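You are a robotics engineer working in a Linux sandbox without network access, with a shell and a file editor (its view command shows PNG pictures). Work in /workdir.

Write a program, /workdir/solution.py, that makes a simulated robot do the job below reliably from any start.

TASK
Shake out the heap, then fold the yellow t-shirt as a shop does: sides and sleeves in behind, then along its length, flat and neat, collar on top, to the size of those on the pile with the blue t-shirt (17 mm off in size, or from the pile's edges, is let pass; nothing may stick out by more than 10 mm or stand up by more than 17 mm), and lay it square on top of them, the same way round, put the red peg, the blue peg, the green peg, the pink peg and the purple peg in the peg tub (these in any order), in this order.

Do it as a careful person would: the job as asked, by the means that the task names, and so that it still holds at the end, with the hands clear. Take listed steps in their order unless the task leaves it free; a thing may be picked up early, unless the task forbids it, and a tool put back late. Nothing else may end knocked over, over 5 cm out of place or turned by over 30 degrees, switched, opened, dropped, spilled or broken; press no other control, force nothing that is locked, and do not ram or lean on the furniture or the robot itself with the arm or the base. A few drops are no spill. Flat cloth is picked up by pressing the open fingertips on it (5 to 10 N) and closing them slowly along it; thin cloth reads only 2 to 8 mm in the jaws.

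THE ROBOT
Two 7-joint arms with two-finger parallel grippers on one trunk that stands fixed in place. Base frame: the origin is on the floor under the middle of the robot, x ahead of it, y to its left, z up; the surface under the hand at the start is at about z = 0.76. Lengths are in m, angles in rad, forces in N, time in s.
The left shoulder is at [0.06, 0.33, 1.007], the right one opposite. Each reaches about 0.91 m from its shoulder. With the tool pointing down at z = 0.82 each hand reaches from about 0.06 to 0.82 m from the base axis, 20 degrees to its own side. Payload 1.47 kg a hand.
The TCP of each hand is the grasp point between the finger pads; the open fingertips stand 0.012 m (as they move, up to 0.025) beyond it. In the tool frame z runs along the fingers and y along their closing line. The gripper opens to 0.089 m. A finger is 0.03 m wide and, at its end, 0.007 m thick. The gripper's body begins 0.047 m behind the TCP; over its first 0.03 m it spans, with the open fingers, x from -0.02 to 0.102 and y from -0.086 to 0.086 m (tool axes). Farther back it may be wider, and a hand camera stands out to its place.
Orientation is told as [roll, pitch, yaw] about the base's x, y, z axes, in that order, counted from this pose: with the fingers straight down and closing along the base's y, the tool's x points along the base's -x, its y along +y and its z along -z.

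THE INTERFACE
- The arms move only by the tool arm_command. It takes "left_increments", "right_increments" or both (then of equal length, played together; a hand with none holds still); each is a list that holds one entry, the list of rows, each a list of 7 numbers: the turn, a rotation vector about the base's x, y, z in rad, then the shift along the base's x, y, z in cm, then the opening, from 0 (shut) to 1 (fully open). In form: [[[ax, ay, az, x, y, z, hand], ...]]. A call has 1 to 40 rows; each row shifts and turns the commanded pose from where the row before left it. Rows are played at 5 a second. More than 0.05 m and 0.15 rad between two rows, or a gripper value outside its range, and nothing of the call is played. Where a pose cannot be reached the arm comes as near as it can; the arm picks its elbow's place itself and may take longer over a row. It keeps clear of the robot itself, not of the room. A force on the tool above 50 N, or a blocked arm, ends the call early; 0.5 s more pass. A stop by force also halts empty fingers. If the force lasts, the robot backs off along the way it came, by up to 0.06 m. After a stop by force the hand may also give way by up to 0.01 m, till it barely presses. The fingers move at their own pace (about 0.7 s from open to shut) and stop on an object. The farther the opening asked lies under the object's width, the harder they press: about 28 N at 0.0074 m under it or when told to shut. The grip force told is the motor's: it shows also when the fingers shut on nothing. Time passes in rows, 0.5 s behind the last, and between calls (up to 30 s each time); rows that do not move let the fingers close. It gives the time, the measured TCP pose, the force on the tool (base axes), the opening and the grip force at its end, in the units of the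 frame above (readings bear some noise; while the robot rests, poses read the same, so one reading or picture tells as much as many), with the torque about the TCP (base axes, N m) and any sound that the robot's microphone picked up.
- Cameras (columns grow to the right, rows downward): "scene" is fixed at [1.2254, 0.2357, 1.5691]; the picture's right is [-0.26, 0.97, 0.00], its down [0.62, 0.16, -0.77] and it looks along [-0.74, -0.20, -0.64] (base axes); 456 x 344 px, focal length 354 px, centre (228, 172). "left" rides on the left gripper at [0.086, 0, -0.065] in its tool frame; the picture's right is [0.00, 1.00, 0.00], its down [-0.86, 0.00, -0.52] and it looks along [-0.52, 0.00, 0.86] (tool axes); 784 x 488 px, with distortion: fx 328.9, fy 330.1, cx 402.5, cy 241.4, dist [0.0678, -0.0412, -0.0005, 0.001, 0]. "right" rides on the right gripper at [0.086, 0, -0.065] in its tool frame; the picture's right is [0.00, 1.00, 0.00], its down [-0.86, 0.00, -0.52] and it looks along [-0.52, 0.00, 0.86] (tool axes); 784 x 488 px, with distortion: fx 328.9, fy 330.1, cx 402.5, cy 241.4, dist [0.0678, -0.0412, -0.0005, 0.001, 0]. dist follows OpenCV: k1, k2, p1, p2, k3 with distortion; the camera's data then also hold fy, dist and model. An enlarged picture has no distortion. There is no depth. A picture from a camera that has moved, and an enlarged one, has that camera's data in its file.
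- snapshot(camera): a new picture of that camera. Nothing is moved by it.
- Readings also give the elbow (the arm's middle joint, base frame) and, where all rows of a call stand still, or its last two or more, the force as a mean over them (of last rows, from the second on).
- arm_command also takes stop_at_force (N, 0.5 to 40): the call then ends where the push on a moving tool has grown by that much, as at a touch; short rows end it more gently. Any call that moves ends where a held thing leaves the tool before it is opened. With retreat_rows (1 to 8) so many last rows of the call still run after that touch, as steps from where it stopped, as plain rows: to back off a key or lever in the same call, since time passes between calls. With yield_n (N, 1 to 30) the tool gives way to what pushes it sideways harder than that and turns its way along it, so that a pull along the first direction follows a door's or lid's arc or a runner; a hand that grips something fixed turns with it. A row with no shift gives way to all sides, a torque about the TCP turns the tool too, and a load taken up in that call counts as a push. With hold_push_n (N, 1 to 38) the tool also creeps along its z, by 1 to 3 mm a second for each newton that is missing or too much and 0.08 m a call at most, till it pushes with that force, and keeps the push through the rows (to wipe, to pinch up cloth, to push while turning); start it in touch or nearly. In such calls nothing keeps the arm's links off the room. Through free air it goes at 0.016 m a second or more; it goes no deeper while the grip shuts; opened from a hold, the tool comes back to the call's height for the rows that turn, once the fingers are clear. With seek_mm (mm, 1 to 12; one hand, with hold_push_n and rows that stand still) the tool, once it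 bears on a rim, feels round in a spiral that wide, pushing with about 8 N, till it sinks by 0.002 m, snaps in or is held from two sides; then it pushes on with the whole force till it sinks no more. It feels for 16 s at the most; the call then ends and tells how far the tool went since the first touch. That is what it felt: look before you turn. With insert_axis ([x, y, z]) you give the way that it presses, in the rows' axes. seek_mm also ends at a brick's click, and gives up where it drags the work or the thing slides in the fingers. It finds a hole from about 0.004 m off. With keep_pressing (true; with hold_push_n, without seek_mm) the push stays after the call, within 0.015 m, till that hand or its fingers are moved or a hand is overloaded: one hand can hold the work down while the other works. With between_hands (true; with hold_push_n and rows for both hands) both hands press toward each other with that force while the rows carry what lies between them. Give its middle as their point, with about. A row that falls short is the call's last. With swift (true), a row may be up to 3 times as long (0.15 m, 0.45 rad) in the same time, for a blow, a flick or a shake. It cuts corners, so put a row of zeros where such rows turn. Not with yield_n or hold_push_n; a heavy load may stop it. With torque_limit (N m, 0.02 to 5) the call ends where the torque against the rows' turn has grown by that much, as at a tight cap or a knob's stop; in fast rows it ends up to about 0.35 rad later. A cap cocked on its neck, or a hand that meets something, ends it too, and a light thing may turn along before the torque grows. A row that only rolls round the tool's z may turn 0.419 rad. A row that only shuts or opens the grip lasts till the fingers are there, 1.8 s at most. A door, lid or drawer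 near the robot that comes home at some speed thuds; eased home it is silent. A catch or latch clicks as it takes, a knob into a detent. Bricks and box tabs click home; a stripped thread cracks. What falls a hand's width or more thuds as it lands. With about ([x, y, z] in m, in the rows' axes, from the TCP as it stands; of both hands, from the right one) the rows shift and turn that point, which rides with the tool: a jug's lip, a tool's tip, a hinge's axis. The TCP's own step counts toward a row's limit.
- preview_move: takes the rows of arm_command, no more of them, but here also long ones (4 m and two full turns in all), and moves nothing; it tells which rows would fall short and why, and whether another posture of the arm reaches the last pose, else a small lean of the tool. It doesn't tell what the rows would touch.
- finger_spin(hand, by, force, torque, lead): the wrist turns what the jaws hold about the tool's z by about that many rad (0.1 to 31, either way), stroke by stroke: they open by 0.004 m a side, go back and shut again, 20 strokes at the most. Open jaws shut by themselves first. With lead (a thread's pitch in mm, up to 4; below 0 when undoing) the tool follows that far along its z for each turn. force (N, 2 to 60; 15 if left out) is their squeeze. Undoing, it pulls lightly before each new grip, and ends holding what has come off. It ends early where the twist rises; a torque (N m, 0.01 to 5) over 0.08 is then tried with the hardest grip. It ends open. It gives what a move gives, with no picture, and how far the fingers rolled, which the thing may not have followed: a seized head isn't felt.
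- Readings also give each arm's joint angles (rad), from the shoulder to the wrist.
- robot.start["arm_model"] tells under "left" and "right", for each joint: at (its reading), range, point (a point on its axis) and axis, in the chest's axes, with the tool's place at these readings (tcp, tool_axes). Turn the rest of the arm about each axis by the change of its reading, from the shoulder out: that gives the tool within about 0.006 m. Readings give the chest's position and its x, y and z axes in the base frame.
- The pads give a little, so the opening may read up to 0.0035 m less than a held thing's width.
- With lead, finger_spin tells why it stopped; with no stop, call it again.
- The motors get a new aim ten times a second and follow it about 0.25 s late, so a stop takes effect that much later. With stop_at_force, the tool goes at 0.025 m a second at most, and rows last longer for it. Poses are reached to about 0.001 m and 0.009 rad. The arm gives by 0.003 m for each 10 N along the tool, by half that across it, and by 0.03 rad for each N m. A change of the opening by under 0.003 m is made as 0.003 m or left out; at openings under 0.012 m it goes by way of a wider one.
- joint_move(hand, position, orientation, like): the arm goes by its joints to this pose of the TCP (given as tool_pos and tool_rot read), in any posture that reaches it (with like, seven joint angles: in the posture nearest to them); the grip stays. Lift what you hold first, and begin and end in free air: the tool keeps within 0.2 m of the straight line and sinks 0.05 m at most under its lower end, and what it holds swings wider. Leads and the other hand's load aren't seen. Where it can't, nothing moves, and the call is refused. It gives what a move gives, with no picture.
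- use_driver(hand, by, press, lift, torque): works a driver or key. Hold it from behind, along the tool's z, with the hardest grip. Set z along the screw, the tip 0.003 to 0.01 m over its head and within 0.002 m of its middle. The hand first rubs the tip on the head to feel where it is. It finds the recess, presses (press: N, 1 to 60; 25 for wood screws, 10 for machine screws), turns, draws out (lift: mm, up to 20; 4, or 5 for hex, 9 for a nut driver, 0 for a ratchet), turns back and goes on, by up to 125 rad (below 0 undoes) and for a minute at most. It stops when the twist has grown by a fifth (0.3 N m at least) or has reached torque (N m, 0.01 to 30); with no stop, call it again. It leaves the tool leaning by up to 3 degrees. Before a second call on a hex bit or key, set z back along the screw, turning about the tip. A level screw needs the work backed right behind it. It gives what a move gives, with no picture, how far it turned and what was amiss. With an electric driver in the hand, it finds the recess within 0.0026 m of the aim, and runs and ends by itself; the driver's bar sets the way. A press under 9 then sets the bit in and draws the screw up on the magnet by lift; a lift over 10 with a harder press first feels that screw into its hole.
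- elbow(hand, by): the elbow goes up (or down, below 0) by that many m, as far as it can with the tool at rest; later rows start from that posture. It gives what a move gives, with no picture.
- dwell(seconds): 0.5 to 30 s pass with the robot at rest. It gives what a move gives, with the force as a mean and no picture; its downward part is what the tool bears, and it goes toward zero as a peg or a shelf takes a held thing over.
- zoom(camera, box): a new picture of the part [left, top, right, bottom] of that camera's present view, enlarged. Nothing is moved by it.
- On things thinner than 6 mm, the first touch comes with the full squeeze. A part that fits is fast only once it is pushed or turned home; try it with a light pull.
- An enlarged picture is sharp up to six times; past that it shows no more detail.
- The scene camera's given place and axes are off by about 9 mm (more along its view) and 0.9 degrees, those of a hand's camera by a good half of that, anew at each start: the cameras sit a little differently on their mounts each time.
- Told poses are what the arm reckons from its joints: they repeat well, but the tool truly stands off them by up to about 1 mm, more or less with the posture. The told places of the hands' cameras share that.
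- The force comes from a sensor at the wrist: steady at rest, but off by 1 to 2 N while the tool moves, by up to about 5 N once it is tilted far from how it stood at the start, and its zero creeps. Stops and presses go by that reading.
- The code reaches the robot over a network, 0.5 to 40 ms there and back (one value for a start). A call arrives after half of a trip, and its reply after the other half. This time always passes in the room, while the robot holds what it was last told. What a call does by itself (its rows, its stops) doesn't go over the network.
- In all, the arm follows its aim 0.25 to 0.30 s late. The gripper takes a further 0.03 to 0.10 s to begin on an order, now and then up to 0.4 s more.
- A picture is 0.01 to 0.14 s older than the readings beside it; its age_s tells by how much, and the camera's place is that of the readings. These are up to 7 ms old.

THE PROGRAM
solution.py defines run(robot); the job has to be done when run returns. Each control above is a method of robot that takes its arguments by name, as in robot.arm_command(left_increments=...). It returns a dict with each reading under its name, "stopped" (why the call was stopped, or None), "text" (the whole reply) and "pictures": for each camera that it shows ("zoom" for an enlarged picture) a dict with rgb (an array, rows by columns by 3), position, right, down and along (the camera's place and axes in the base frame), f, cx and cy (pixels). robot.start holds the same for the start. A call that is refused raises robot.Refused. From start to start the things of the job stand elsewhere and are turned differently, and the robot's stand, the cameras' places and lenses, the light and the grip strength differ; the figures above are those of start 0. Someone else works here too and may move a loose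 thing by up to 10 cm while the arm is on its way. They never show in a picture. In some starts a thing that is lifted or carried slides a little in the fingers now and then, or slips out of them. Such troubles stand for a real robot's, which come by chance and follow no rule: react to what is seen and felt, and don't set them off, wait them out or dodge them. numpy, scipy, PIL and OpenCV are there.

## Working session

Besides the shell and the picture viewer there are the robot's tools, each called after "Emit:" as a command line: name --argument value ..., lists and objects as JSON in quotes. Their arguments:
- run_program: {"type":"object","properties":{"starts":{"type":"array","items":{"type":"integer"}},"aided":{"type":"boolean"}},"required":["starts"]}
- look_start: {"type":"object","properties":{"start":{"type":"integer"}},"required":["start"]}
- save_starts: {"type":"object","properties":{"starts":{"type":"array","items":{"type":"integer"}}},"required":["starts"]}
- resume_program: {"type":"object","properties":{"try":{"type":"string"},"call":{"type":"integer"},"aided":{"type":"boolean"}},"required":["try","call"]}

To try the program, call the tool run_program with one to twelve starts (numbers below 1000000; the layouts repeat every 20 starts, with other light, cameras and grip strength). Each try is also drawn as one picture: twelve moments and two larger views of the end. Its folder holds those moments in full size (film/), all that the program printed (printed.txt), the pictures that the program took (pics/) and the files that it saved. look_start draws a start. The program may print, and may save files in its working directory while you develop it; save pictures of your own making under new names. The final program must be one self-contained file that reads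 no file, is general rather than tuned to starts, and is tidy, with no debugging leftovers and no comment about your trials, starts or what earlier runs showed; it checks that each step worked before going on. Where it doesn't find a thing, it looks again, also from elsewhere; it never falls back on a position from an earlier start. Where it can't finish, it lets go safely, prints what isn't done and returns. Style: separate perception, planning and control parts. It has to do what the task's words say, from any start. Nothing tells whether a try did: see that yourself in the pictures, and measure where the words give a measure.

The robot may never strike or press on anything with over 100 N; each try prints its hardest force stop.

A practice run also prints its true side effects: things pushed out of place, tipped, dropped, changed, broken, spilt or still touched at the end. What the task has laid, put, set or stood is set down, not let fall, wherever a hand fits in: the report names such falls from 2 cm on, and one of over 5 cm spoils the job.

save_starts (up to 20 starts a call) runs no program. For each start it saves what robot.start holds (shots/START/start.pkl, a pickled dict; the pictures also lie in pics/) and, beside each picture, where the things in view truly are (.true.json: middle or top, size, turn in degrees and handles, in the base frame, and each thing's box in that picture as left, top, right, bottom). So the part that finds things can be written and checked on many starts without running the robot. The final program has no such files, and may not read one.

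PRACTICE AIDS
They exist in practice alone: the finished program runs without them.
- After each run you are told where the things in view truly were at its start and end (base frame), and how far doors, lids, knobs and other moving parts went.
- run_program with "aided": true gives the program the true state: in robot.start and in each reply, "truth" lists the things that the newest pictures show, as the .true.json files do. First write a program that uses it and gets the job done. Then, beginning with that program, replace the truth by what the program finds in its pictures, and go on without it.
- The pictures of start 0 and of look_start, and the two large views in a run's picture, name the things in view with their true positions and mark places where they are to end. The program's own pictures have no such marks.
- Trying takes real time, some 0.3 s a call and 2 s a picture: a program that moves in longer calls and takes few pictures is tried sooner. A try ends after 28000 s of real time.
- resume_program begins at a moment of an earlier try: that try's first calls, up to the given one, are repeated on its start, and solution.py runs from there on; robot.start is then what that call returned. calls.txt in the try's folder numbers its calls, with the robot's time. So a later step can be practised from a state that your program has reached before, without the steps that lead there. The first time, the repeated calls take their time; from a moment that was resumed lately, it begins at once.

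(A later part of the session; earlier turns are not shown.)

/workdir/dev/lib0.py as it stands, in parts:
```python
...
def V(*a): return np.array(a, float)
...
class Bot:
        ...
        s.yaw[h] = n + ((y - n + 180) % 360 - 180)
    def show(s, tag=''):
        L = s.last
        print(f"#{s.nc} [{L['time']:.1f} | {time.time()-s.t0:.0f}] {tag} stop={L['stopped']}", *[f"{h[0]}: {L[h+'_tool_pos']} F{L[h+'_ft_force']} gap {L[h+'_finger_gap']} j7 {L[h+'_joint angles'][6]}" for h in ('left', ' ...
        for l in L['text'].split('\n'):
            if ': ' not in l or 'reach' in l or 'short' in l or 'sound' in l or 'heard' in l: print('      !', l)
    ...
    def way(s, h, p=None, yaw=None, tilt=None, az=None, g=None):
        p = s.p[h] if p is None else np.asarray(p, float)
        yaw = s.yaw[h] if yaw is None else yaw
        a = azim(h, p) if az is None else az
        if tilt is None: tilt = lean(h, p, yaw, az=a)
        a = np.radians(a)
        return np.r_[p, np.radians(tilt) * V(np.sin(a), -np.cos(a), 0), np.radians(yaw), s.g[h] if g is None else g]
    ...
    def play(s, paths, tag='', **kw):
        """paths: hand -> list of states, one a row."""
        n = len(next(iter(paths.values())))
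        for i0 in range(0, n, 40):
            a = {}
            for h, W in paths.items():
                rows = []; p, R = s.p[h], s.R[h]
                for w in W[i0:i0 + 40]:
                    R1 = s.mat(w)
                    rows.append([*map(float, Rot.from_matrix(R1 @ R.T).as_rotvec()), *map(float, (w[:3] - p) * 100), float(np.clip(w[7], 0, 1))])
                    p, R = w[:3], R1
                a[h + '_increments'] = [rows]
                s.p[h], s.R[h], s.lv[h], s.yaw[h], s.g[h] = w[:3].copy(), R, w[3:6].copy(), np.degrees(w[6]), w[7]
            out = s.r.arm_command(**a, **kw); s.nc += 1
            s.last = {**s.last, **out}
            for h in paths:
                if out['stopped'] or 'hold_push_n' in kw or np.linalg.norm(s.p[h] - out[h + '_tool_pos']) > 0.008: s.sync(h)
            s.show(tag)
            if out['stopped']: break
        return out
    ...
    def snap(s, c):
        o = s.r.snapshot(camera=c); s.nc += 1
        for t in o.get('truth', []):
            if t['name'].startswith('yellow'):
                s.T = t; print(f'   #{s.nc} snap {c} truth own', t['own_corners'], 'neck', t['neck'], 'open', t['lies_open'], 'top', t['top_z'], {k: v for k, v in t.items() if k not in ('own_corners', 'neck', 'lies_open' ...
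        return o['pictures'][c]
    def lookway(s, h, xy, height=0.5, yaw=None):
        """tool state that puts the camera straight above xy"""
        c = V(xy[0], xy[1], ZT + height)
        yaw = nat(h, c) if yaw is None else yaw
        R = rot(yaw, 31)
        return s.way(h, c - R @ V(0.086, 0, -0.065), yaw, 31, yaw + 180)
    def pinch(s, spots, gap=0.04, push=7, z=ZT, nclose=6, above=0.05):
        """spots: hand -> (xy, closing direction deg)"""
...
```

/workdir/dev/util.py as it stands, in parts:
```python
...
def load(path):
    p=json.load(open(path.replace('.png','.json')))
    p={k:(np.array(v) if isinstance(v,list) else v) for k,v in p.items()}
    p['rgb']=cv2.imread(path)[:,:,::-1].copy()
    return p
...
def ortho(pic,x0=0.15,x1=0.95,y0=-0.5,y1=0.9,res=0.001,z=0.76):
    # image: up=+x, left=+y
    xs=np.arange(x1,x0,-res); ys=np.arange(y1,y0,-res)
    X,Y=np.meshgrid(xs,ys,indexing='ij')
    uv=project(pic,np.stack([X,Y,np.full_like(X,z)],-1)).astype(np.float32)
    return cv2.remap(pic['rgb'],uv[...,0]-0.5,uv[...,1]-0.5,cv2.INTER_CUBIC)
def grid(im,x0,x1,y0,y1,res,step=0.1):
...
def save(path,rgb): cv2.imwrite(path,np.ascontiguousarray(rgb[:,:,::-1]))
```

Emit:
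run_program --starts '[0,3]' --aided true

```text
start 0: the program ran to its end; ended at 48 s after 25 calls; force stops 0; side effects: none; picture: runs/003_start0/film.png
truly, at the start (base frame, m): yellow t-shirt middle [0.507, 0.421, 0.792], its own corners (two of the hem, then the upper outer ends) [[0.586, 0.425, 0.761], [0.514, 0.417, 0.761], [0.457, 0.519, 0.761], [0.562, 0.344, 0.761]], the middle of its top edge [0.422, 0.444, 0.765], 20% lying open; red peg middle [0.628, -0.219, 0.774], turned 93.0 degrees; peg tub top [0.677, -0.352, 0.764], turned -91.0 degrees; blue peg middle [0.653, -0.111, 0.774], turned 86.0 degrees; green peg middle [0.678, -0.219, 0.774], turned 92.0 degrees; pink peg middle [0.703, -0.111, 0.774], turned 88.0 degrees; purple peg middle [0.728, -0.219, 0.774], turned 94.0 degrees; folded blue t-shirt middle [0.455, -0.226, 0.791], turned -89.0 degrees; folded white t-shirt middle [0.465, -0.222, 0.77], turned -91.0 degrees; little wooden board middle [0.678, -0.165, 0.764], turned 0.0 degrees; lid middle [0.65, -0.505, 0.997], turned 90.0 degrees; peg tub middle [0.677, -0.352, 0.785], turned -91.0 degrees; orange flask middle [0.65, -0.505, 0.884], turned 90.0 degrees
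truly, at the end (base frame, m): yellow t-shirt middle [0.464, 0.295, 0.767], its own corners (two of the hem, then the upper outer ends) [[0.37, 0.048, 0.771], [0.541, 0.25, 0.777], [0.331, 0.489, 0.778], [0.642, 0.193, 0.761]], the middle of its top edge [0.566, 0.431, 0.762], 66% lying open; red peg middle [0.628, -0.219, 0.774], turned 93.0 degrees; peg tub top [0.677, -0.352, 0.764], turned -91.0 degrees; blue peg middle [0.653, -0.111, 0.774], turned 86.0 degrees; green peg middle [0.678, -0.219, 0.774], turned 92.0 degrees; pink peg middle [0.703, -0.111, 0.774], turned 88.0 degrees; purple peg middle [0.728, -0.219, 0.774], turned 94.0 degrees; folded blue t-shirt middle [0.455, -0.226, 0.791], turned -89.0 degrees; folded white t-shirt middle [0.465, -0.222, 0.77], turned -91.0 degrees; lid middle [0.65, -0.505, 0.997], turned 90.0 degrees; little wooden board middle [0.678, -0.165, 0.764], turned 0.0 degrees
82], [0.507, 0.301, 0.761]] neck [0.551, 0.489, 0.763] open 0.33 top 0.813 {}
   #12 snap scene truth own [[0.43, 0.22, 0.762], [0.526, 0.382, 0.761], [0.477, 0.651, 0.782], [0.507, 0.301, 0.761]] neck [0.551, 0.489, 0.763] open 0.33 top 0.813 {}
   #13 snap left truth own [[0.43, 0.22, 0.762], [0.526, 0.382, 0.761], [0.477, 0.651, 0.782], [0.507, 0.301, 0.761]] neck [0.551, 0.489, 0.763] open 0.33 top 0.813 {}
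   pinch right [0.43661588 0.24410871] yaw -120.0 tilt 0
#14 [30.8 | 259] above stop=None l: [0.4985, 0.6507, 0.7968] F[0.4, -0.1, 0.5] gap 0.0039 j7 -0.733 r: [0.4376, 0.243, 0.7928] F[0.4, 0.0, 0.2] gap 0.0296 j7 -0.068
#15 [32.1 | 271] press stop=None l: [0.4984, 0.6507, 0.7969] F[0.6, -0.3, 0.4] gap 0.0039 j7 -0.733 r: [0.4375, 0.2444, 0.7885] F[-0.7, -0.3, 6.0] gap 0.03 j7 -0.068
#16 [36.5 | 312] close stop=None l: [0.4984, 0.6507, 0.7969] F[0.4, -0.3, 0.3] gap 0.0039 j7 -0.733 r: [0.4376, 0.2454, 0.7879] F[-0.5, 0.8, 6.9] gap 0.0027 j7 -0.075
span 0.4093835854061567
#17 [39.6 | 351] lift both stop=None l: [0.6186, 0.4805, 1.1467] F[0.6, 0.0, -0.6] gap 0.0039 j7 -0.288 r: [0.6194, 0.0783, 1.1435] F[0.0, 0.4, -0.5] gap 0.0027 j7 -0.431
   #18 snap scene truth own [[0.622, 0.068, 1.113], [0.669, 0.235, 0.948], [0.599, 0.481, 1.129], [0.643, 0.173, 0.833]] neck [0.661, 0.41, 0.907] open 0.2 top 1.142 {}
   #19 snap left truth own [[0.622, 0.068, 1.113], [0.669, 0.235, 0.948], [0.599, 0.481, 1.129], [0.646, 0.174, 0.833]] neck [0.662, 0.41, 0.907] open 0.2 top 1.142 {}
   #20 snap right truth own [[0.622, 0.068, 1.113], [0.67, 0.235, 0.948], [0.599, 0.481, 1.129], [0.652, 0.174, 0.833]] neck [0.664, 0.41, 0.907] open 0.2 top 1.142 {}
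#21 [43.5 | 401] lay both stop=None l: [0.3589, 0.48, 0.797] F[0.3, -0.1, 0.6] gap 0.0039 j7 -0.438 r: [0.3591, 0.0783, 0.7932] F[0.0, 0.3, 0.7] gap 0.0023 j7 -0.103
#22 [44.6 | 408] open stop=None l: [0.3587, 0.4807, 0.7971] F[0.6, 0.0, 0.2] gap 0.0441 j7 -0.44 r: [0.359, 0.0782, 0.7931] F[0.0, 0.3, 0.1] gap 0.0449 j7 -0.103
#23 [48.3 | 417] look stop=None l: [0.4586, 0.286, 1.1059] F[1.4, -0.6, 0.2] gap 0.0441 j7 -0.099 r: [0.4612, -0.1663, 1.1537] F[0.1, -0.4, 0.1] gap 0.0889 j7 0.161
   #24 snap left truth own [[0.37, 0.048, 0.771], [0.541, 0.25, 0.777], [0.331, 0.489, 0.778], [0.642, 0.193, 0.761]] neck [0.566, 0.431, 0.762] open 0.66 top 0.789 {}
   #25 snap scene truth own [[0.37, 0.048, 0.771], [0.541, 0.25, 0.777], [0.331, 0.489, 0.778], [0.642, 0.193, 0.761]] neck [0.566, 0.431, 0.762] open 0.66 top 0.789 {}

start 3: the program ran to its end; ended at 67 s after 35 calls; force stops 0; side effects: none; picture: runs/003_start3/film.png
truly, at the start (base frame, m): yellow t-shirt middle [0.513, 0.439, 0.792], its own corners (two of the hem, then the upper outer ends) [[0.434, 0.435, 0.761], [0.506, 0.443, 0.761], [0.562, 0.341, 0.761], [0.458, 0.516, 0.761]], the middle of its top edge [0.597, 0.416, 0.765], 20% lying open; red peg middle [0.642, -0.213, 0.774], turned 97.0 degrees; peg tub top [0.699, -0.355, 0.764], turned -89.0 degrees; blue peg middle [0.66, -0.104, 0.774], turned 90.0 degrees; green peg middle [0.692, -0.21, 0.774], turned 96.0 degrees; pink peg middle [0.71, -0.101, 0.774], turned 92.0 degrees; purple peg middle [0.742, -0.207, 0.774], turned 98.0 degrees; folded blue t-shirt middle [0.455, -0.226, 0.791], turned -89.0 degrees; folded white t-shirt middle [0.465, -0.222, 0.77], turned -91.0 degrees; lid middle [0.65, -0.505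, 0.997], turned 90.0 degrees; orange flask middle [0.65, -0.505, 0.884], turned 90.0 degrees; little wooden board middle [0.688, -0.156, 0.764], turned 4.0 degrees; peg tub middle [0.699, -0.355, 0.785], turned -89.0 degrees
truly, at the end (base frame, m): yellow t-shirt middle [0.389, 0.283, 0.773], its own corners (two of the hem, then the upper outer ends) [[0.365, 0.099, 0.767], [0.503, 0.103, 0.764], [0.408, 0.339, 0.761], [0.418, 0.273, 0.761]], the middle of its top edge [0.349, 0.475, 0.763], 39% lying open; red peg middle [0.642, -0.213, 0.774], turned 97.0 degrees; peg tub top [0.699, -0.355, 0.764], turned -89.0 degrees; blue peg middle [0.66, -0.104, 0.774], turned 90.0 degrees; green peg middle [0.692, -0.21, 0.774], turned 96.0 degrees; pink peg middle [0.71, -0.101, 0.774], turned 92.0 degrees; purple peg middle [0.742, -0.207, 0.774], turned 98.0 degrees; folded blue t-shirt middle [0.455, -0.226, 0.791], turned -89.0 degrees; folded white t-shirt middle [0.465, -0.222, 0.77], turned -91.0 degrees; lid middle [0.65, -0.505, 0.997], turned 90.0 degrees
0.393, 0.475, 0.763]] neck [0.501, 0.678, 0.761] open 0.31 top 0.822 {}
   #22 snap scene truth own [[0.445, 0.34, 0.762], [0.52, 0.356, 0.762], [0.442, 0.529, 0.761], [0.393, 0.475, 0.763]] neck [0.501, 0.678, 0.761] open 0.31 top 0.822 {}
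   #23 snap left truth own [[0.445, 0.34, 0.762], [0.52, 0.356, 0.762], [0.442, 0.529, 0.761], [0.393, 0.475, 0.763]] neck [0.501, 0.678, 0.761] open 0.31 top 0.822 {}
   pinch right [0.4499875  0.36449744] yaw -120.0 tilt 24
#24 [47.3 | 393] above stop=None l: [0.4984, 0.6492, 0.7968] F[-0.3, 0.0, 1.1] gap 0.0048 j7 -0.876 r: [0.4439, 0.357, 0.7949] F[0.3, -0.3, 0.4] gap 0.03 j7 0.045
#25 [48.6 | 406] press stop=None l: [0.4983, 0.6492, 0.7969] F[-0.3, 0.1, 1.1] gap 0.0048 j7 -0.876 r: [0.4468, 0.3613, 0.7909] F[-0.1, -1.2, 3.7] gap 0.03 j7 0.044
#26 [55.8 | 474] close stop=None l: [0.4983, 0.6492, 0.7969] F[-0.3, 0.2, 1.1] gap 0.0048 j7 -0.876 r: [0.4482, 0.3644, 0.7909] F[-0.7, -0.6, 7.4] gap 0.0076 j7 0.04
span 0.2902595390336035
#27 [59.2 | 498] lift both stop=None l: [0.6183, 0.4193, 1.1463] F[-0.4, 0.1, -0.2] gap 0.0048 j7 -0.244 r: [0.6188, 0.1382, 1.1416] F[0.1, 0.1, -0.5] gap 0.0068 j7 -0.332
   #28 snap scene truth own [[0.616, 0.116, 1.114], [0.661, 0.12, 1.022], [0.569, 0.361, 0.97], [0.57, 0.279, 0.97]] neck [0.625, 0.464, 1.093] open 0.22 top 1.146 {}
   #29 snap left truth own [[0.616, 0.116, 1.114], [0.667, 0.119, 1.023], [0.569, 0.362, 0.97], [0.57, 0.279, 0.97]] neck [0.626, 0.464, 1.093] open 0.23 top 1.146 {}
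   #30 snap right truth own [[0.616, 0.116, 1.114], [0.669, 0.118, 1.023], [0.571, 0.362, 0.97], [0.57, 0.279, 0.97]] neck [0.626, 0.464, 1.093] open 0.23 top 1.146 {}
#31 [63.1 | 532] lay both stop=None l: [0.3585, 0.4193, 0.7965] F[-0.1, 0.0, 1.7] gap 0.0048 j7 -0.147 r: [0.3609, 0.1396, 0.8003] F[0.0, -0.2, 1.1] gap 0.0068 j7 -0.002
#32 [64.3 | 541] open stop=None l: [0.3584, 0.4193, 0.7966] F[-0.2, 0.4, 0.6] gap 0.044 j7 -0.147 r: [0.3609, 0.1396, 0.8003] F[-0.1, 0.1, 0.3] gap 0.0448 j7 -0.003
#33 [67.3 | 551] look stop=None l: [0.4577, 0.2834, 1.1071] F[-0.3, 0.0, 0.3] gap 0.044 j7 0.126 r: [0.4629, -0.1663, 1.1601] F[-0.2, 0.0, -0.1] gap 0.0884 j7 0.134
   #34 snap left truth own [[0.365, 0.099, 0.767], [0.503, 0.103, 0.764], [0.408, 0.339, 0.761], [0.418, 0.273, 0.761]] neck [0.349, 0.475, 0.763] open 0.39 top 0.808 {}
   #35 snap scene truth own [[0.365, 0.099, 0.767], [0.503, 0.103, 0.764], [0.408, 0.339, 0.761], [0.418, 0.273, 0.761]] neck [0.349, 0.475, 0.763] open 0.39 top 0.808 {}
```

```bash
cd /workdir; ls runs; for d in $(ls -d runs/* | tail -2); do echo $d; cut -c1-260 $d/printed.txt; done
```

```text
002_start0
003_start0
003_start3
runs/003_start0
   #1 snap scene truth own [[0.586, 0.425, 0.761], [0.514, 0.417, 0.761], [0.457, 0.519, 0.761], [0.562, 0.344, 0.761]] neck [0.422, 0.444, 0.765] open 0.2 top 0.871 {}
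#2 [5.5 | 9] turn stop=None l: [0.4681, 0.4977, 1.0001] F[0.2, 0.4, 0.0] gap 0.0889 j7 -0.353 r: [0.4639, -0.1662, 1.1601] F[-0.3, 0.1, 0.0] gap 0.0889 j7 0.176
   pinch left [0.46836176 0.49673095] yaw 135.0 tilt 0
#3 [7.4 | 18] above stop=None l: [0.468, 0.4983, 0.7908] F[0.3, -0.1, 1.0] gap 0.0402 j7 -1.278 r: [0.4636, -0.1663, 1.1601] F[-0.1, 0.1, -0.1] gap 0.0889 j7 0.175
#4 [8.9 | 38] press stop=None l: [0.4687, 0.4979, 0.7869] F[-0.5, -0.3, 5.9] gap 0.0406 j7 -1.297 r: [0.4636, -0.1663, 1.1601] F[0.0, 0.0, 0.1] gap 0.0889 j7 0.175
#5 [15.6 | 100] close stop=None l: [0.4695, 0.4978, 0.7881] F[-0.8, -0.6, 7.4] gap 0.007 j7 -1.299 r: [0.4636, -0.1664, 1.1602] F[-0.3, 0.1, 0.1] gap 0.0889 j7 0.175
#6 [20.6 | 148] lift stop=None l: [0.4988, 0.0809, 1.3667] F[0.5, -0.2, 0.1] gap 0.0039 j7 0.511 r: [0.4637, -0.166, 1.1602] F[0.0, 0.2, 0.0] gap 0.0889 j7 0.175
   #7 snap scene truth own [[0.439, 0.048, 0.892], [0.538, 0.119, 1.049], [0.486, 0.076, 1.344], [0.521, 0.108, 0.901]] neck [0.589, 0.086, 1.131] open 0.1 top 1.357 {}
   #8 snap right truth own [[0.439, 0.046, 0.892], [0.539, 0.117, 1.049], [0.486, 0.076, 1.344], [0.522, 0.104, 0.901]] neck [0.589, 0.084, 1.131] open 0.1 top 1.357 {}
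#9 [25.0 | 198] lay stop=None l: [0.4992, 0.6504, 0.7972] F[-0.3, -0.2, 0.2] gap 0.0039 j7 -0.733 r: [0.4636, -0.1662, 1.1601] F[0.3, 0.1, -0.2] gap 0.0889 j7 0.175
#10 [27.9 | 229] look stop=None l: [0.4985, 0.6507, 0.7968] F[0.3, -0.3, 0.4] gap 0.0039 j7 -0.733 r: [0.4748, 0.1676, 1.0814] F[-0.5, 0.3, 0.0] gap 0.0889 j7 -0.014
   #11 snap right truth own [[0.43, 0.22, 0.762], [0.526, 0.382, 0.761], [0.477, 0.651, 0.782], [0.507, 0.301, 0.761]] neck [0.551, 0.489, 0.763] open 0.33 top 0.813 {}
   #12 snap scene truth own [[0.43, 0.22, 0.762], [0.526, 0.382, 0.761], [0.477, 0.651, 0.782], [0.507, 0.301, 0.761]] neck [0.551, 0.489, 0.763] open 0.33 top 0.813 {}
   #13 snap left truth own [[0.43, 0.22, 0.762], [0.526, 0.382, 0.761], [0.477, 0.651, 0.782], [0.507, 0.301, 0.761]] neck [0.551, 0.489, 0.763] open 0.33 top 0.813 {}
   pinch right [0.43661588 0.24410871] yaw -120.0 tilt 0
#14 [30.8 | 259] above stop=None l: [0.4985, 0.6507, 0.7968] F[0.4, -0.1, 0.5] gap 0.0039 j7 -0.733 r: [0.4376, 0.243, 0.7928] F[0.4, 0.0, 0.2] gap 0.0296 j7 -0.068
#15 [32.1 | 271] press stop=None l: [0.4984, 0.6507, 0.7969] F[0.6, -0.3, 0.4] gap 0.0039 j7 -0.733 r: [0.4375, 0.2444, 0.7885] F[-0.7, -0.3, 6.0] gap 0.03 j7 -0.068
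#16 [36.5 | 312] close stop=None l: [0.4984, 0.6507, 0.7969] F[0.4, -0.3, 0.3] gap 0.0039 j7 -0.733 r: [0.4376, 0.2454, 0.7879] F[-0.5, 0.8, 6.9] gap 0.0027 j7 -0.075
span 0.4093835854061567
#17 [39.6 | 351] lift both stop=None l: [0.6186, 0.4805, 1.1467] F[0.6, 0.0, -0.6] gap 0.0039 j7 -0.288 r: [0.6194, 0.0783, 1.1435] F[0.0, 0.4, -0.5] gap 0.0027 j7 -0.431
   #18 snap scene truth own [[0.622, 0.068, 1.113], [0.669, 0.235, 0.948], [0.599, 0.481, 1.129], [0.643, 0.173, 0.833]] neck [0.661, 0.41, 0.907] open 0.2 top 1.142 {}
   #19 snap left truth own [[0.622, 0.068, 1.113], [0.669, 0.235, 0.948], [0.599, 0.481, 1.129], [0.646, 0.174, 0.833]] neck [0.662, 0.41, 0.907] open 0.2 top 1.142 {}
   #20 snap right truth own [[0.622, 0.068, 1.113], [0.67, 0.235, 0.948], [0.599, 0.481, 1.129], [0.652, 0.174, 0.833]] neck [0.664, 0.41, 0.907] open 0.2 top 1.142 {}
#21 [43.5 | 401] lay both stop=None l: [0.3589, 0.48, 0.797] F[0.3, -0.1, 0.6] gap 0.0039 j7 -0.438 r: [0.3591, 0.0783, 0.7932] F[0.0, 0.3, 0.7] gap 0.0023 j7 -0.103
#22 [44.6 | 408] open stop=None l: [0.3587, 0.4807, 0.7971] F[0.6, 0.0, 0.2] gap 0.0441 j7 -0.44 r: [0.359, 0.0782, 0.7931] F[0.0, 0.3, 0.1] gap 0.0449 j7 -0.103
#23 [48.3 | 417] look stop=None l: [0.4586, 0.286, 1.1059] F[1.4, -0.6, 0.2] gap 0.0441 j7 -0.099 r: [0.4612, -0.1663, 1.1537] F[0.1, -0.4, 0.1] gap 0.0889 j7 0.161
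   #24 snap left truth own [[0.37, 0.048, 0.771], [0.541, 0.25, 0.777], [0.331, 0.489, 0.778], [0.642, 0.193, 0.761]] neck [0.566, 0.431, 0.762] open 0.66 top 0.789 {}
   #25 snap scene truth own [[0.37, 0.048, 0.771], [0.541, 0.25, 0.777], [0.331, 0.489, 0.778], [0.642, 0.193, 0.761]] neck [0.566, 0.431, 0.762] open 0.66 top 0.789 {}
runs/003_start3
   #1 snap scene truth own [[0.434, 0.435, 0.761], [0.506, 0.443, 0.761], [0.562, 0.341, 0.761], [0.458, 0.516, 0.761]] neck [0.597, 0.416, 0.765] open 0.2 top 0.871 {}
#2 [5.5 | 8] turn stop=None l: [0.5132, 0.439, 0.9485] F[0.0, 0.0, 0.2] gap 0.0888 j7 -0.239 r: [0.4628, -0.1641, 1.1583] F[0.2, 0.0, -0.1] gap 0.0888 j7 0.138
#3 [6.7 | 15] down stop=None l: [0.5127, 0.4388, 0.8384] F[-0.2, 0.1, 0.1] gap 0.0888 j7 -0.305 r: [0.4627, -0.1644, 1.1583] F[0.2, -0.2, 0.0] gap 0.0888 j7 0.136
#4 [9.5 | 53] shut stop=None l: [0.5125, 0.4386, 0.8387] F[-0.2, 0.0, 0.1] gap 0.0076 j7 -0.304 r: [0.4627, -0.1644, 1.1583] F[0.0, -0.1, -0.1] gap 0.0888 j7 0.136
#5 [12.4 | 79] lift stop=None l: [0.4998, 0.5494, 1.1086] F[0.0, 0.2, -0.6] gap 0.0076 j7 -0.485 r: [0.4628, -0.1643, 1.1583] F[0.2, -0.2, -0.3] gap 0.0888 j7 0.136
   #6 snap scene truth own [[0.436, 0.511, 0.955], [0.474, 0.554, 0.99], [0.539, 0.516, 0.927], [0.414, 0.512, 0.866]] neck [0.572, 0.569, 0.933] open 0.12 top 1.128 {}
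   #7 snap right truth own [[0.436, 0.511, 0.955], [0.474, 0.554, 0.99], [0.539, 0.516, 0.927], [0.414, 0.511, 0.867]] neck [0.572, 0.569, 0.933] open 0.12 top 1.128 {}
#8 [15.5 | 117] lay stop=None l: [0.5009, 0.1496, 0.8008] F[-0.4, 1.2, 4.7] gap 0.0076 j7 0.363 r: [0.4626, -0.1644, 1.1584] F[0.1, 0.3, -0.2] gap 0.0888 j7 0.136
#9 [17.9 | 140] open stop=None l: [0.5012, 0.1478, 0.8017] F[-0.3, 0.1, 0.0] gap 0.0888 j7 0.37 r: [0.4627, -0.1644, 1.1583] F[0.3, 0.0, -0.3] gap 0.0888 j7 0.136
#10 [20.4 | 154] look stop=None l: [0.4794, 0.3299, 1.1592] F[0.0, 0.0, 0.1] gap 0.0888 j7 0.171 r: [0.4628, -0.1644, 1.1583] F[0.2, -0.3, -0.2] gap 0.0888 j7 0.136
   #11 snap left truth own [[0.4, 0.221, 0.762], [0.473, 0.25, 0.78], [0.539, 0.294, 0.761], [0.386, 0.287, 0.761]] neck [0.57, 0.318, 0.77] open 0.27 top 0.829 {}
   #12 snap scene truth own [[0.4, 0.221, 0.762], [0.473, 0.25, 0.78], [0.539, 0.294, 0.761], [0.386, 0.287, 0.761]] neck [0.57, 0.318, 0.77] open 0.27 top 0.829 {}
   pinch left [0.52178126 0.27587501] yaw 136.4688007143858 tilt 0
#13 [23.3 | 165] above stop=None l: [0.5234, 0.2757, 0.7928] F[-0.7, 0.1, 6.6] gap 0.03 j7 -0.764 r: [0.4628, -0.1645, 1.1583] F[0.1, 0.1, -0.4] gap 0.0888 j7 0.136
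#14 [24.7 | 180] press stop=None l: [0.5231, 0.2757, 0.7928] F[0.0, -0.4, 6.3] gap 0.03 j7 -0.764 r: [0.4626, -0.1645, 1.1583] F[0.1, 0.0, 0.0] gap 0.0888 j7 0.136
#15 [32.3 | 260] close stop=None l: [0.5236, 0.2764, 0.7925] F[-0.6, 0.2, 6.8] gap 0.0056 j7 -0.768 r: [0.4626, -0.1645, 1.1584] F[0.0, -0.1, -0.1] gap 0.0888 j7 0.136
#16 [36.7 | 298] lift stop=None l: [0.4983, 0.079, 1.3667] F[-0.4, 0.5, -0.5] gap 0.0048 j7 0.518 r: [0.4627, -0.1645, 1.1583] F[0.5, -0.2, -0.2] gap 0.0888 j7 0.136
   #17 snap scene truth own [[0.487, 0.049, 0.975], [0.552, 0.051, 0.979], [0.491, 0.096, 1.18], [0.475, 0.078, 1.13]] neck [0.524, 0.12, 1.321] open 0.1 top 1.359 {}
   #18 snap right truth own [[0.486, 0.045, 0.976], [0.552, 0.046, 0.979], [0.491, 0.095, 1.179], [0.475, 0.077, 1.13]] neck [0.524, 0.12, 1.321] open 0.1 top 1.36 {}
#19 [41.2 | 336] lay stop=None l: [0.499, 0.6488, 0.7966] F[-0.2, 0.3, 1.3] gap 0.0048 j7 -0.876 r: [0.4627, -0.1646, 1.1583] F[0.1, 0.0, -0.3] gap 0.0888 j7 0.136
#20 [44.1 | 362] look stop=None l: [0.4984, 0.6492, 0.7968] F[-0.3, 0.0, 1.2] gap 0.0048 j7 -0.876 r: [0.4746, 0.1696, 1.0795] F[0.1, -0.3, -0.2] gap 0.0888 j7 0.002
   #21 snap right truth own [[0.445, 0.34, 0.762], [0.52, 0.356, 0.762], [0.442, 0.529, 0.761], [0.393, 0.475, 0.763]] neck [0.501, 0.678, 0.761] open 0.31 top 0.822 {}
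   #22 snap scene truth own [[0.445, 0.34, 0.762], [0.52, 0.356, 0.762], [0.442, 0.529, 0.761], [0.393, 0.475, 0.763]] neck [0.501, 0.678, 0.761] open 0.31 top 0.822 {}
   #23 snap left truth own [[0.445, 0.34, 0.762], [0.52, 0.356, 0.762], [0.442, 0.529, 0.761], [0.393, 0.475, 0.763]] neck [0.501, 0.678, 0.761] open 0.31 top 0.822 {}
   pinch right [0.4499875  0.36449744] yaw -120.0 tilt 24
#24 [47.3 | 393] above stop=None l: [0.4984, 0.6492, 0.7968] F[-0.3, 0.0, 1.1] gap 0.0048 j7 -0.876 r: [0.4439, 0.357, 0.7949] F[0.3, -0.3, 0.4] gap 0.03 j7 0.045
#25 [48.6 | 406] press stop=None l: [0.4983, 0.6492, 0.7969] F[-0.3, 0.1, 1.1] gap 0.0048 j7 -0.876 r: [0.4468, 0.3613, 0.7909] F[-0.1, -1.2, 3.7] gap 0.03 j7 0.044
#26 [55.8 | 474] close stop=None l: [0.4983, 0.6492, 0.7969] F[-0.3, 0.2, 1.1] gap 0.0048 j7 -0.876 r: [0.4482, 0.3644, 0.7909] F[-0.7, -0.6, 7.4] gap 0.0076 j7 0.04
span 0.2902595390336035
#27 [59.2 | 498] lift both stop=None l: [0.6183, 0.4193, 1.1463] F[-0.4, 0.1, -0.2] gap 0.0048 j7 -0.244 r: [0.6188, 0.1382, 1.1416] F[0.1, 0.1, -0.5] gap 0.0068 j7 -0.332
   #28 snap scene truth own [[0.616, 0.116, 1.114], [0.661, 0.12, 1.022], [0.569, 0.361, 0.97], [0.57, 0.279, 0.97]] neck [0.625, 0.464, 1.093] open 0.22 top 1.146 {}
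   #29 snap left truth own [[0.616, 0.116, 1.114], [0.667, 0.119, 1.023], [0.569, 0.362, 0.97], [0.57, 0.279, 0.97]] neck [0.626, 0.464, 1.093] open 0.23 top 1.146 {}
   #30 snap right truth own [[0.616, 0.116, 1.114], [0.669, 0.118, 1.023], [0.571, 0.362, 0.97], [0.57, 0.279, 0.97]] neck [0.626, 0.464, 1.093] open 0.23 top 1.146 {}
#31 [63.1 | 532] lay both stop=None l: [0.3585, 0.4193, 0.7965] F[-0.1, 0.0, 1.7] gap 0.0048 j7 -0.147 r: [0.3609, 0.1396, 0.8003] F[0.0, -0.2, 1.1] gap 0.0068 j7 -0.002
#32 [64.3 | 541] open stop=None l: [0.3584, 0.4193, 0.7966] F[-0.2, 0.4, 0.6] gap 0.044 j7 -0.147 r: [0.3609, 0.1396, 0.8003] F[-0.1, 0.1, 0.3] gap 0.0448 j7 -0.003
#33 [67.3 | 551] look stop=None l: [0.4577, 0.2834, 1.1071] F[-0.3, 0.0, 0.3] gap 0.044 j7 0.126 r: [0.4629, -0.1663, 1.1601] F[-0.2, 0.0, -0.1] gap 0.0884 j7 0.134
   #34 snap left truth own [[0.365, 0.099, 0.767], [0.503, 0.103, 0.764], [0.408, 0.339, 0.761], [0.418, 0.273, 0.761]] neck [0.349, 0.475, 0.763] open 0.39 top 0.808 {}
   #35 snap scene truth own [[0.365, 0.099, 0.767], [0.503, 0.103, 0.764], [0.408, 0.339, 0.761], [0.418, 0.273, 0.761]] neck [0.349, 0.475, 0.763] open 0.39 top 0.808 {}
```

```bash
cd /workdir; ls runs/003_start0/pics runs/003_start3/pics | grep png | tr '\n' ' '; python3 -c "
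import sys,glob; sys.path.insert(0,'dev')
from util import *
f=sorted(glob.glob('runs/003_start0/pics/*left.png')); r=sorted(glob.glob('runs/003_start0/pics/*right.png')); s=sorted(glob.glob('runs/003_start0/pics/*scene.png'))
B=(0.25,0.85,-0.05,0.75,0.001)
a=grid(ortho(load(f[-1]),*B),*B); b=grid(ortho(load(r[2]),*B),*B)
sc=np.hstack([load(x)['rgb'] for x in s[2:5]]); sc=cv2.resize(sc,(a.shape[1]*2,int(sc.shape[0]*a.shape[1]*2/sc.shape[1])))
save('/tmp/a.png',np.vstack([np.hstack([b,a]),sc]))
"
```

```text
000_left.png 000_right.png 000_scene.png 001_scene.png 009_scene.png 010_right.png 014_right.png 015_scene.png 016_left.png 022_scene.png 023_left.png 024_right.png 029_left.png 030_scene.png 000_left.png 000_right.png 000_scene.png 001_scene.png 008_scene.png 009_right.png 014_left.png 015_scene.png 021_scene.png 022_right.png 026_right.png 027_scene.png 028_left.png 034_scene.png 035_left.png 036_right.png 041_left.png 042_scene.png 
```

View /tmp/a.png

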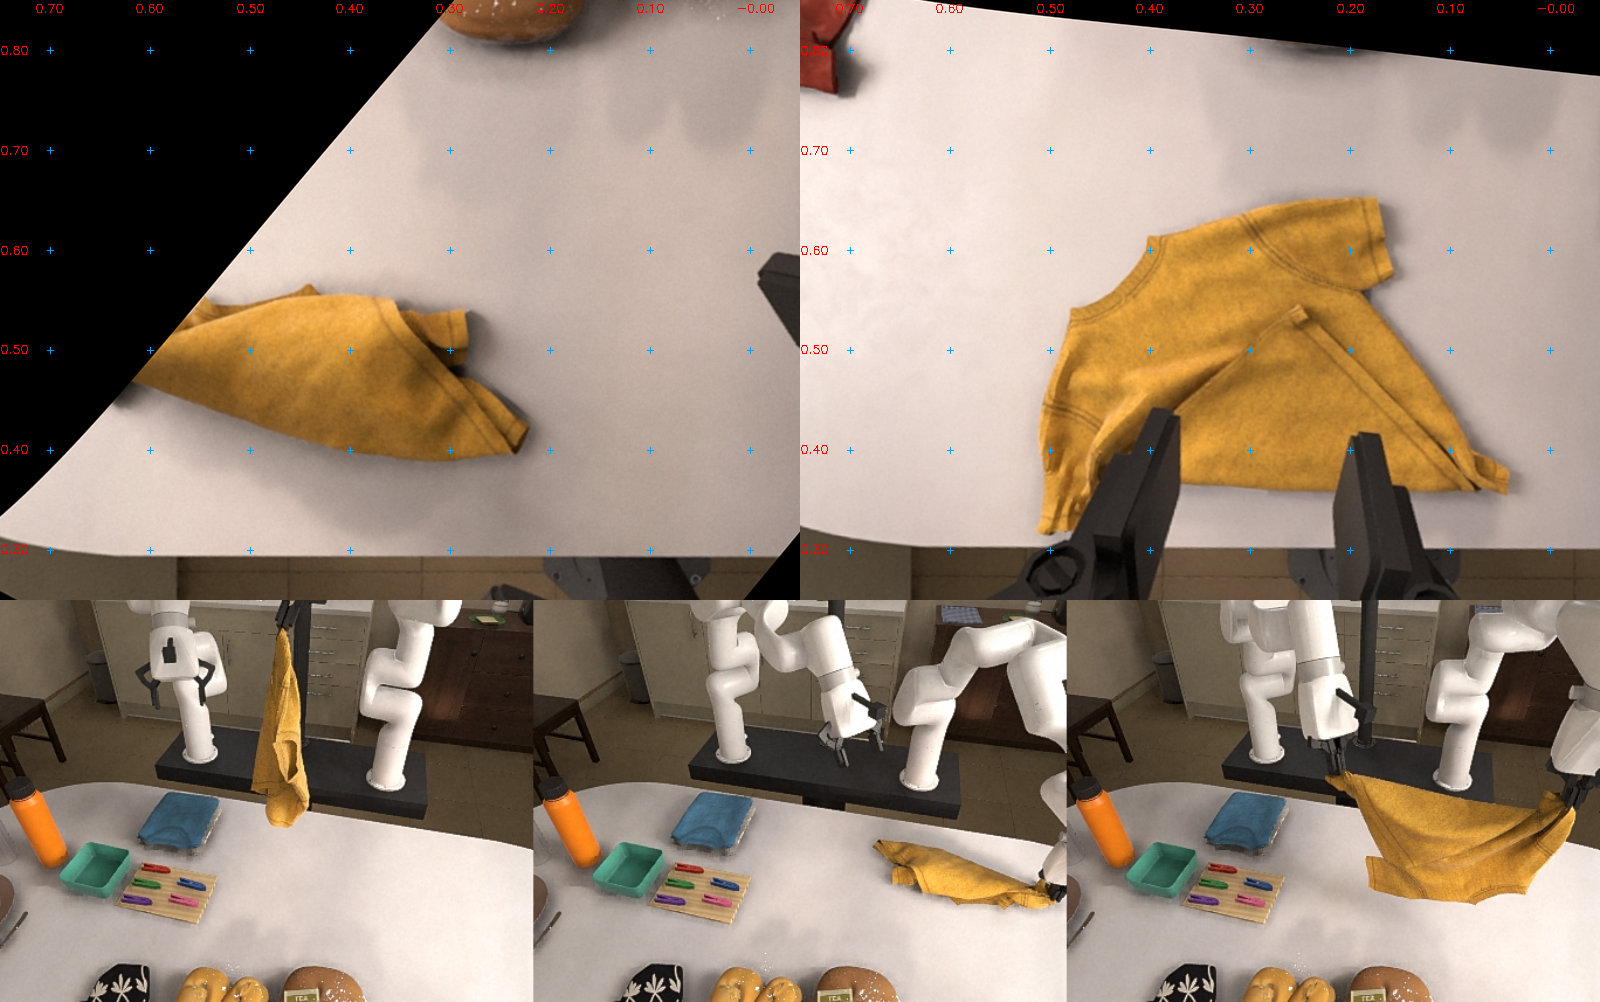

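```bash
cd /workdir && python3 - <<'EOF'
s=open('dev/lib0.py').read()
s=s.replace("""        print(f"#{s.nc} [{L['time']:.1f} | {time.time()-s.t0:.0f}] {tag} stop={L['stopped']}", *[f"{h[0]}: {L[h+'_tool_pos']} F{L[h+'_ft_force']} gap {L[h+'_finger_gap']} j7 {L[h+'_joint angles'][6]}" for h in ('left', 'right')], flush=True)""",
"""        print(f"#{s.nc} [{L['time']:.1f}] {tag} {L['stopped'] or ''}", *[f"{h[0]}:{np.round(np.array(L[h+'_tool_pos'])*1000).astype(int)} F{L[h+'_ft_force']} g{L[h+'_finger_gap']*1000:.1f}" for h in hands], flush=True)""")
s=s.replace("def show(s, tag=''):","def show(s, tag='', hands=('left','right')):").replace("s.show(tag)\n            if out","s.show(tag, list(paths))\n            if out")
s=s.replace("s.T = t; print(f'   #{s.nc} snap {c} truth own', t['own_corners']","s.T = t\n                if c != 'scene': print(f'   #{s.nc} snap {c}', t['own_corners']")
open('dev/lib0.py','w').write(s)
EOF
cat dev/lib0.py > solution.py; cat >> solution.py <<'EOF'

def run(robot):
    b = Bot(robot)
    b.snap('scene')
    own = np.array(b.T['own_corners'])
    qL = V(0.355, 0.490); qR = V(0.636, 0.195)
    b.pinch({'left': (qL, 90), 'right': (qR, 0)}, gap=0.025, nclose=2, above=0.08)
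    D = 0.40; yc = 0.2
    def both(x, z, D=D, g=None):
        return b.way('left', V(x, yc + D / 2, z), 180, g=g), b.way('right', V(x, yc - D / 2, z), -180, g=g)
    def go(tag, pts, **k):
        W = [both(*p) for p in pts]
        b.go(tag, left=[w[0] for w in W], right=[w[1] for w in W], **k)
    b.go('up', left=b.way('left', b.p['left'] + V(0.03, -0.02, 0.2)), right=b.way('right', b.p['right'] + V(0, 0, 0.2)))
    go('lift', [(0.60, 1.19, 0.38)], hold=3)
    b.snap('scene'); b.snap('left'); b.snap('right')
    for d in (0.39, 0.40, 0.41, 0.42, 0.43):
        go(f'stretch {d}', [(0.60, 1.19, d)], hold=2)
        F = b.last['right_ft_force'][1] - b.last['left_ft_force'][1]
        if F > 3: break
    b.snap('scene'); b.snap('left')
    go('lay', [(0.72, 1.18, d), (0.70, 1.10, d), (0.40, 0.82, d), (0.36, 0.792, d)])
    b.snap('scene')
    b.go('open', left=b.way('left', g=0.4), right=b.way('right', g=0.4))
    park = b.lookway('right', (0.5, -0.2), 0.5)
    b.go('look', left=[b.way('left', b.p['left'] + V(0, 0, 0.12)), b.lookway('left', (0.48, 0.2), 0.45)], right=[b.way('right', b.p['right'] + V(0, 0, 0.12)), park])
    b.snap('left'); b.snap('right'); b.snap('scene')
EOF
cat > dev/show.py <<'EOF'
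import sys,glob,os; sys.path.insert(0,'/workdir/dev')
from util import *
def last(n=1): return sorted(glob.glob('/workdir/runs/*'),key=os.path.getmtime)[-n:]
def pics(run,c='*'): return [f for f in sorted(glob.glob(f'{run}/pics/*_{c}.png'))]
def tile(ims,cols,w=None):
    h=max(i.shape[0] for i in ims); W=max(i.shape[1] for i in ims)
    ims=[cv2.copyMakeBorder(np.ascontiguousarray(i),0,h-i.shape[0],0,W-i.shape[1],cv2.BORDER_CONSTANT) for i in ims]
    while len(ims)%cols: ims.append(ims[0]*0)
    out=np.vstack([np.hstack(ims[i:i+cols]) for i in range(0,len(ims),cols)])
    if w and out.shape[1]>w: out=cv2.resize(out,(w,int(out.shape[0]*w/out.shape[1])),interpolation=cv2.INTER_AREA)
    return out
def lab(im,t):
    im=np.ascontiguousarray(im); cv2.putText(im,t,(40,im.shape[0]-8),0,0.6,(0,0,0),3); cv2.putText(im,t,(40,im.shape[0]-8),0,0.6,(0,255,0),1); return im
def top(f,B=(0.27,0.80,-0.08,0.48,0.001),z=0.762): return lab(grid(ortho(load(f),*B,z=z),*B),f.split('/')[-3][4:]+'/'+os.path.basename(f)[:-4])
def raw(f,w=560):
    im=load(f)['rgb']; return lab(cv2.resize(im,(w,int(im.shape[0]*w/im.shape[1])),interpolation=cv2.INTER_AREA if w<im.shape[1] else cv2.INTER_CUBIC),os.path.basename(f)[:-4])
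EOF
```

```text
(no output)
```

Emit:
resume_program --try "003_start0" --call 25 --aided true

```text
start 0: the program ran to its end; ended at 80 s after 23 calls; force stops 0; side effects: none; picture: runs/004_start0/film.png
truly, at the start (base frame, m): yellow t-shirt middle [0.507, 0.421, 0.792], its own corners (two of the hem, then the upper outer ends) [[0.586, 0.425, 0.761], [0.514, 0.417, 0.761], [0.457, 0.519, 0.761], [0.562, 0.344, 0.761]], the middle of its top edge [0.422, 0.444, 0.765], 20% lying open; red peg middle [0.628, -0.219, 0.774], turned 93.0 degrees; peg tub top [0.677, -0.352, 0.764], turned -91.0 degrees; blue peg middle [0.653, -0.111, 0.774], turned 86.0 degrees; green peg middle [0.678, -0.219, 0.774], turned 92.0 degrees; pink peg middle [0.703, -0.111, 0.774], turned 88.0 degrees; purple peg middle [0.728, -0.219, 0.774], turned 94.0 degrees; folded blue t-shirt middle [0.455, -0.226, 0.791], turned -89.0 degrees; folded white t-shirt middle [0.465, -0.222, 0.77], turned -91.0 degrees; little wooden board middle [0.678, -0.165, 0.764], turned 0.0 degrees; lid middle [0.65, -0.505, 0.997], turned 90.0 degrees; peg tub middle [0.677, -0.352, 0.785], turned -91.0 degrees; orange flask middle [0.65, -0.505, 0.884], turned 90.0 degrees
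truly, at the end (base frame, m): yellow t-shirt middle [0.46, 0.207, 0.766], its own corners (two of the hem, then the upper outer ends) [[0.657, 0.043, 0.771], [0.668, 0.355, 0.767], [0.335, 0.402, 0.773], [0.353, 0.003, 0.762]], the middle of its top edge [0.443, 0.218, 0.767], 72% lying open; red peg middle [0.628, -0.219, 0.774], turned 93.0 degrees; peg tub top [0.677, -0.352, 0.764], turned -91.0 degrees; blue peg middle [0.653, -0.111, 0.774], turned 86.0 degrees; green peg middle [0.678, -0.219, 0.774], turned 92.0 degrees; pink peg middle [0.703, -0.111, 0.774], turned 88.0 degrees; purple peg middle [0.728, -0.219, 0.774], turned 94.0 degrees; folded blue t-shirt middle [0.455, -0.226, 0.791], turned -89.0 degrees; lid middle [0.65, -0.505, 0.997], turned 90.0 degrees; folded white t-shirt middle [0.465, -0.222, 0.77], turned -91.0 degrees
   pinch left [0.355 0.49 ] yaw 180.0 tilt 0
   pinch right [0.636 0.195] yaw -90.0 tilt 30
#2 [52.2] above  l:[354 490 793] F[0.3, 0.0, 0.2] g25.0 r:[637 183 794] F[0.1, 0.0, -0.6] g25.0
#3 [53.6] press  l:[355 491 787] F[-0.4, -0.7, 8.8] g25.4 r:[638 189 791] F[-0.4, -1.0, 6.1] g25.0
#4 [59.7] close  l:[355 490 787] F[-0.3, -1.1, 7.2] g3.9 r:[638 192 791] F[-0.6, -0.9, 7.8] g3.9
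#5 [62.6] up  l:[384 470 985] F[0.6, -0.4, -0.2] g2.7 r:[637 190 983] F[0.1, 0.6, -0.4] g2.0
#6 [66.3] lift  l:[ 599  389 1188] F[0.5, -0.3, -0.6] g2.7 r:[ 601   11 1189] F[-0.2, 0.3, -0.2] g2.0
   #8 snap left [[0.597, 0.055, 0.834], [0.616, 0.357, 0.833], [0.579, 0.39, 1.175], [0.607, 0.016, 1.161]] neck [0.684, 0.225, 1.076] open 0.23 top 1.187 {}
   #9 snap right [[0.595, 0.055, 0.834], [0.617, 0.356, 0.833], [0.579, 0.39, 1.175], [0.607, 0.016, 1.161]] neck [0.684, 0.225, 1.076] open 0.23 top 1.187 {}
#10 [67.6] stretch 0.39  l:[ 599  394 1188] F[-0.1, -0.3, -0.4] g2.7 r:[ 601    6 1190] F[-0.3, 0.4, -0.5] g2.0
#11 [68.7] stretch 0.4  l:[ 599  399 1188] F[0.5, -0.6, -0.3] g2.7 r:[ 600    0 1190] F[-0.7, 0.4, -0.5] g2.0
#12 [69.9] stretch 0.41  l:[ 599  404 1188] F[0.0, -0.2, 0.0] g2.7 r:[ 600   -4 1190] F[-0.2, 0.7, -0.1] g2.0
#13 [71.0] stretch 0.42  l:[ 599  409 1188] F[0.3, -0.5, 0.0] g2.7 r:[ 600  -10 1190] F[0.2, 0.7, -0.2] g2.0
#14 [72.2] stretch 0.43  l:[ 598  414 1188] F[0.6, -1.0, -0.4] g2.7 r:[ 601  -15 1189] F[-0.2, 1.0, -0.1] g2.0
   #16 snap left [[0.591, 0.055, 0.849], [0.603, 0.353, 0.842], [0.579, 0.415, 1.174], [0.607, -0.01, 1.16]] neck [0.662, 0.223, 1.108] open 0.2 top 1.186 {}
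#17 [76.2] lay  l:[358 414 790] F[0.6, -1.0, 0.4] g2.7 r:[361 -15 793] F[0.3, 1.3, 1.8] g2.0
#19 [77.3] open  l:[358 414 790] F[0.3, -0.1, -0.4] g35.9 r:[360 -15 792] F[-0.3, 0.3, 0.3] g35.1
#20 [80.1] look  l:[ 440  211 1107] F[0.2, -0.2, 0.8] g35.9 r:[ 462 -212 1160] F[-0.3, 0.5, -0.3] g35.1
   #21 snap left [[0.657, 0.043, 0.771], [0.668, 0.355, 0.767], [0.335, 0.402, 0.773], [0.353, 0.003, 0.762]] neck [0.443, 0.218, 0.767] open 0.72 top 0.793 {}
   #22 snap right [[0.657, 0.043, 0.771], [0.668, 0.355, 0.767], [0.335, 0.402, 0.773], [0.353, 0.003, 0.762]] neck [0.443, 0.218, 0.767] open 0.72 top 0.793 {}
```

```bash
cd /workdir; ls runs; d=$(ls -d runs/* | tail -1); cut -c1-200 $d/printed.txt | head -16; ls $d/pics | grep png | tr '\n' ' '
```

```text
002_start0
003_start0
003_start3
004_start0
   pinch left [0.355 0.49 ] yaw 180.0 tilt 0
   pinch right [0.636 0.195] yaw -90.0 tilt 30
#2 [52.2] above  l:[354 490 793] F[0.3, 0.0, 0.2] g25.0 r:[637 183 794] F[0.1, 0.0, -0.6] g25.0
#3 [53.6] press  l:[355 491 787] F[-0.4, -0.7, 8.8] g25.4 r:[638 189 791] F[-0.4, -1.0, 6.1] g25.0
#4 [59.7] close  l:[355 490 787] F[-0.3, -1.1, 7.2] g3.9 r:[638 192 791] F[-0.6, -0.9, 7.8] g3.9
#5 [62.6] up  l:[384 470 985] F[0.6, -0.4, -0.2] g2.7 r:[637 190 983] F[0.1, 0.6, -0.4] g2.0
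#6 [66.3] lift  l:[ 599  389 1188] F[0.5, -0.3, -0.6] g2.7 r:[ 601   11 1189] F[-0.2, 0.3, -0.2] g2.0
   #8 snap left [[0.597, 0.055, 0.834], [0.616, 0.357, 0.833], [0.579, 0.39, 1.175], [0.607, 0.016, 1.161]] neck [0.684, 0.225, 1.076] open 0.23 top 1.187 {}
   #9 snap right [[0.595, 0.055, 0.834], [0.617, 0.356, 0.833], [0.579, 0.39, 1.175], [0.607, 0.016, 1.161]] neck [0.684, 0.225, 1.076] open 0.23 top 1.187 {}
#10 [67.6] stretch 0.39  l:[ 599  394 1188] F[-0.1, -0.3, -0.4] g2.7 r:[ 601    6 1190] F[-0.3, 0.4, -0.5] g2.0
#11 [68.7] stretch 0.4  l:[ 599  399 1188] F[0.5, -0.6, -0.3] g2.7 r:[ 600    0 1190] F[-0.7, 0.4, -0.5] g2.0
#12 [69.9] stretch 0.41  l:[ 599  404 1188] F[0.0, -0.2, 0.0] g2.7 r:[ 600   -4 1190] F[-0.2, 0.7, -0.1] g2.0
#13 [71.0] stretch 0.42  l:[ 599  409 1188] F[0.3, -0.5, 0.0] g2.7 r:[ 600  -10 1190] F[0.2, 0.7, -0.2] g2.0
#14 [72.2] stretch 0.43  l:[ 598  414 1188] F[0.6, -1.0, -0.4] g2.7 r:[ 601  -15 1189] F[-0.2, 1.0, -0.1] g2.0
   #16 snap left [[0.591, 0.055, 0.849], [0.603, 0.353, 0.842], [0.579, 0.415, 1.174], [0.607, -0.01, 1.16]] neck [0.662, 0.223, 1.108] open 0.2 top 1.186 {}
#17 [76.2] lay  l:[358 414 790] F[0.6, -1.0, 0.4] g2.7 r:[361 -15 793] F[0.3, 1.3, 1.8] g2.0
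032_scene.png 033_scene.png 042_scene.png 043_left.png 044_right.png 051_scene.png 052_left.png 054_scene.png 057_left.png 058_right.png 059_scene.png 
```

```bash
cd /workdir; python3 -c "
from dev.show import *
r='runs/004_start0/pics/'
save('/tmp/a.png',tile([top(r+'057_left.png'),raw(r+'051_scene.png',700),raw(r+'052_left.png',700)],3))
"
```

```text
(no output)
```

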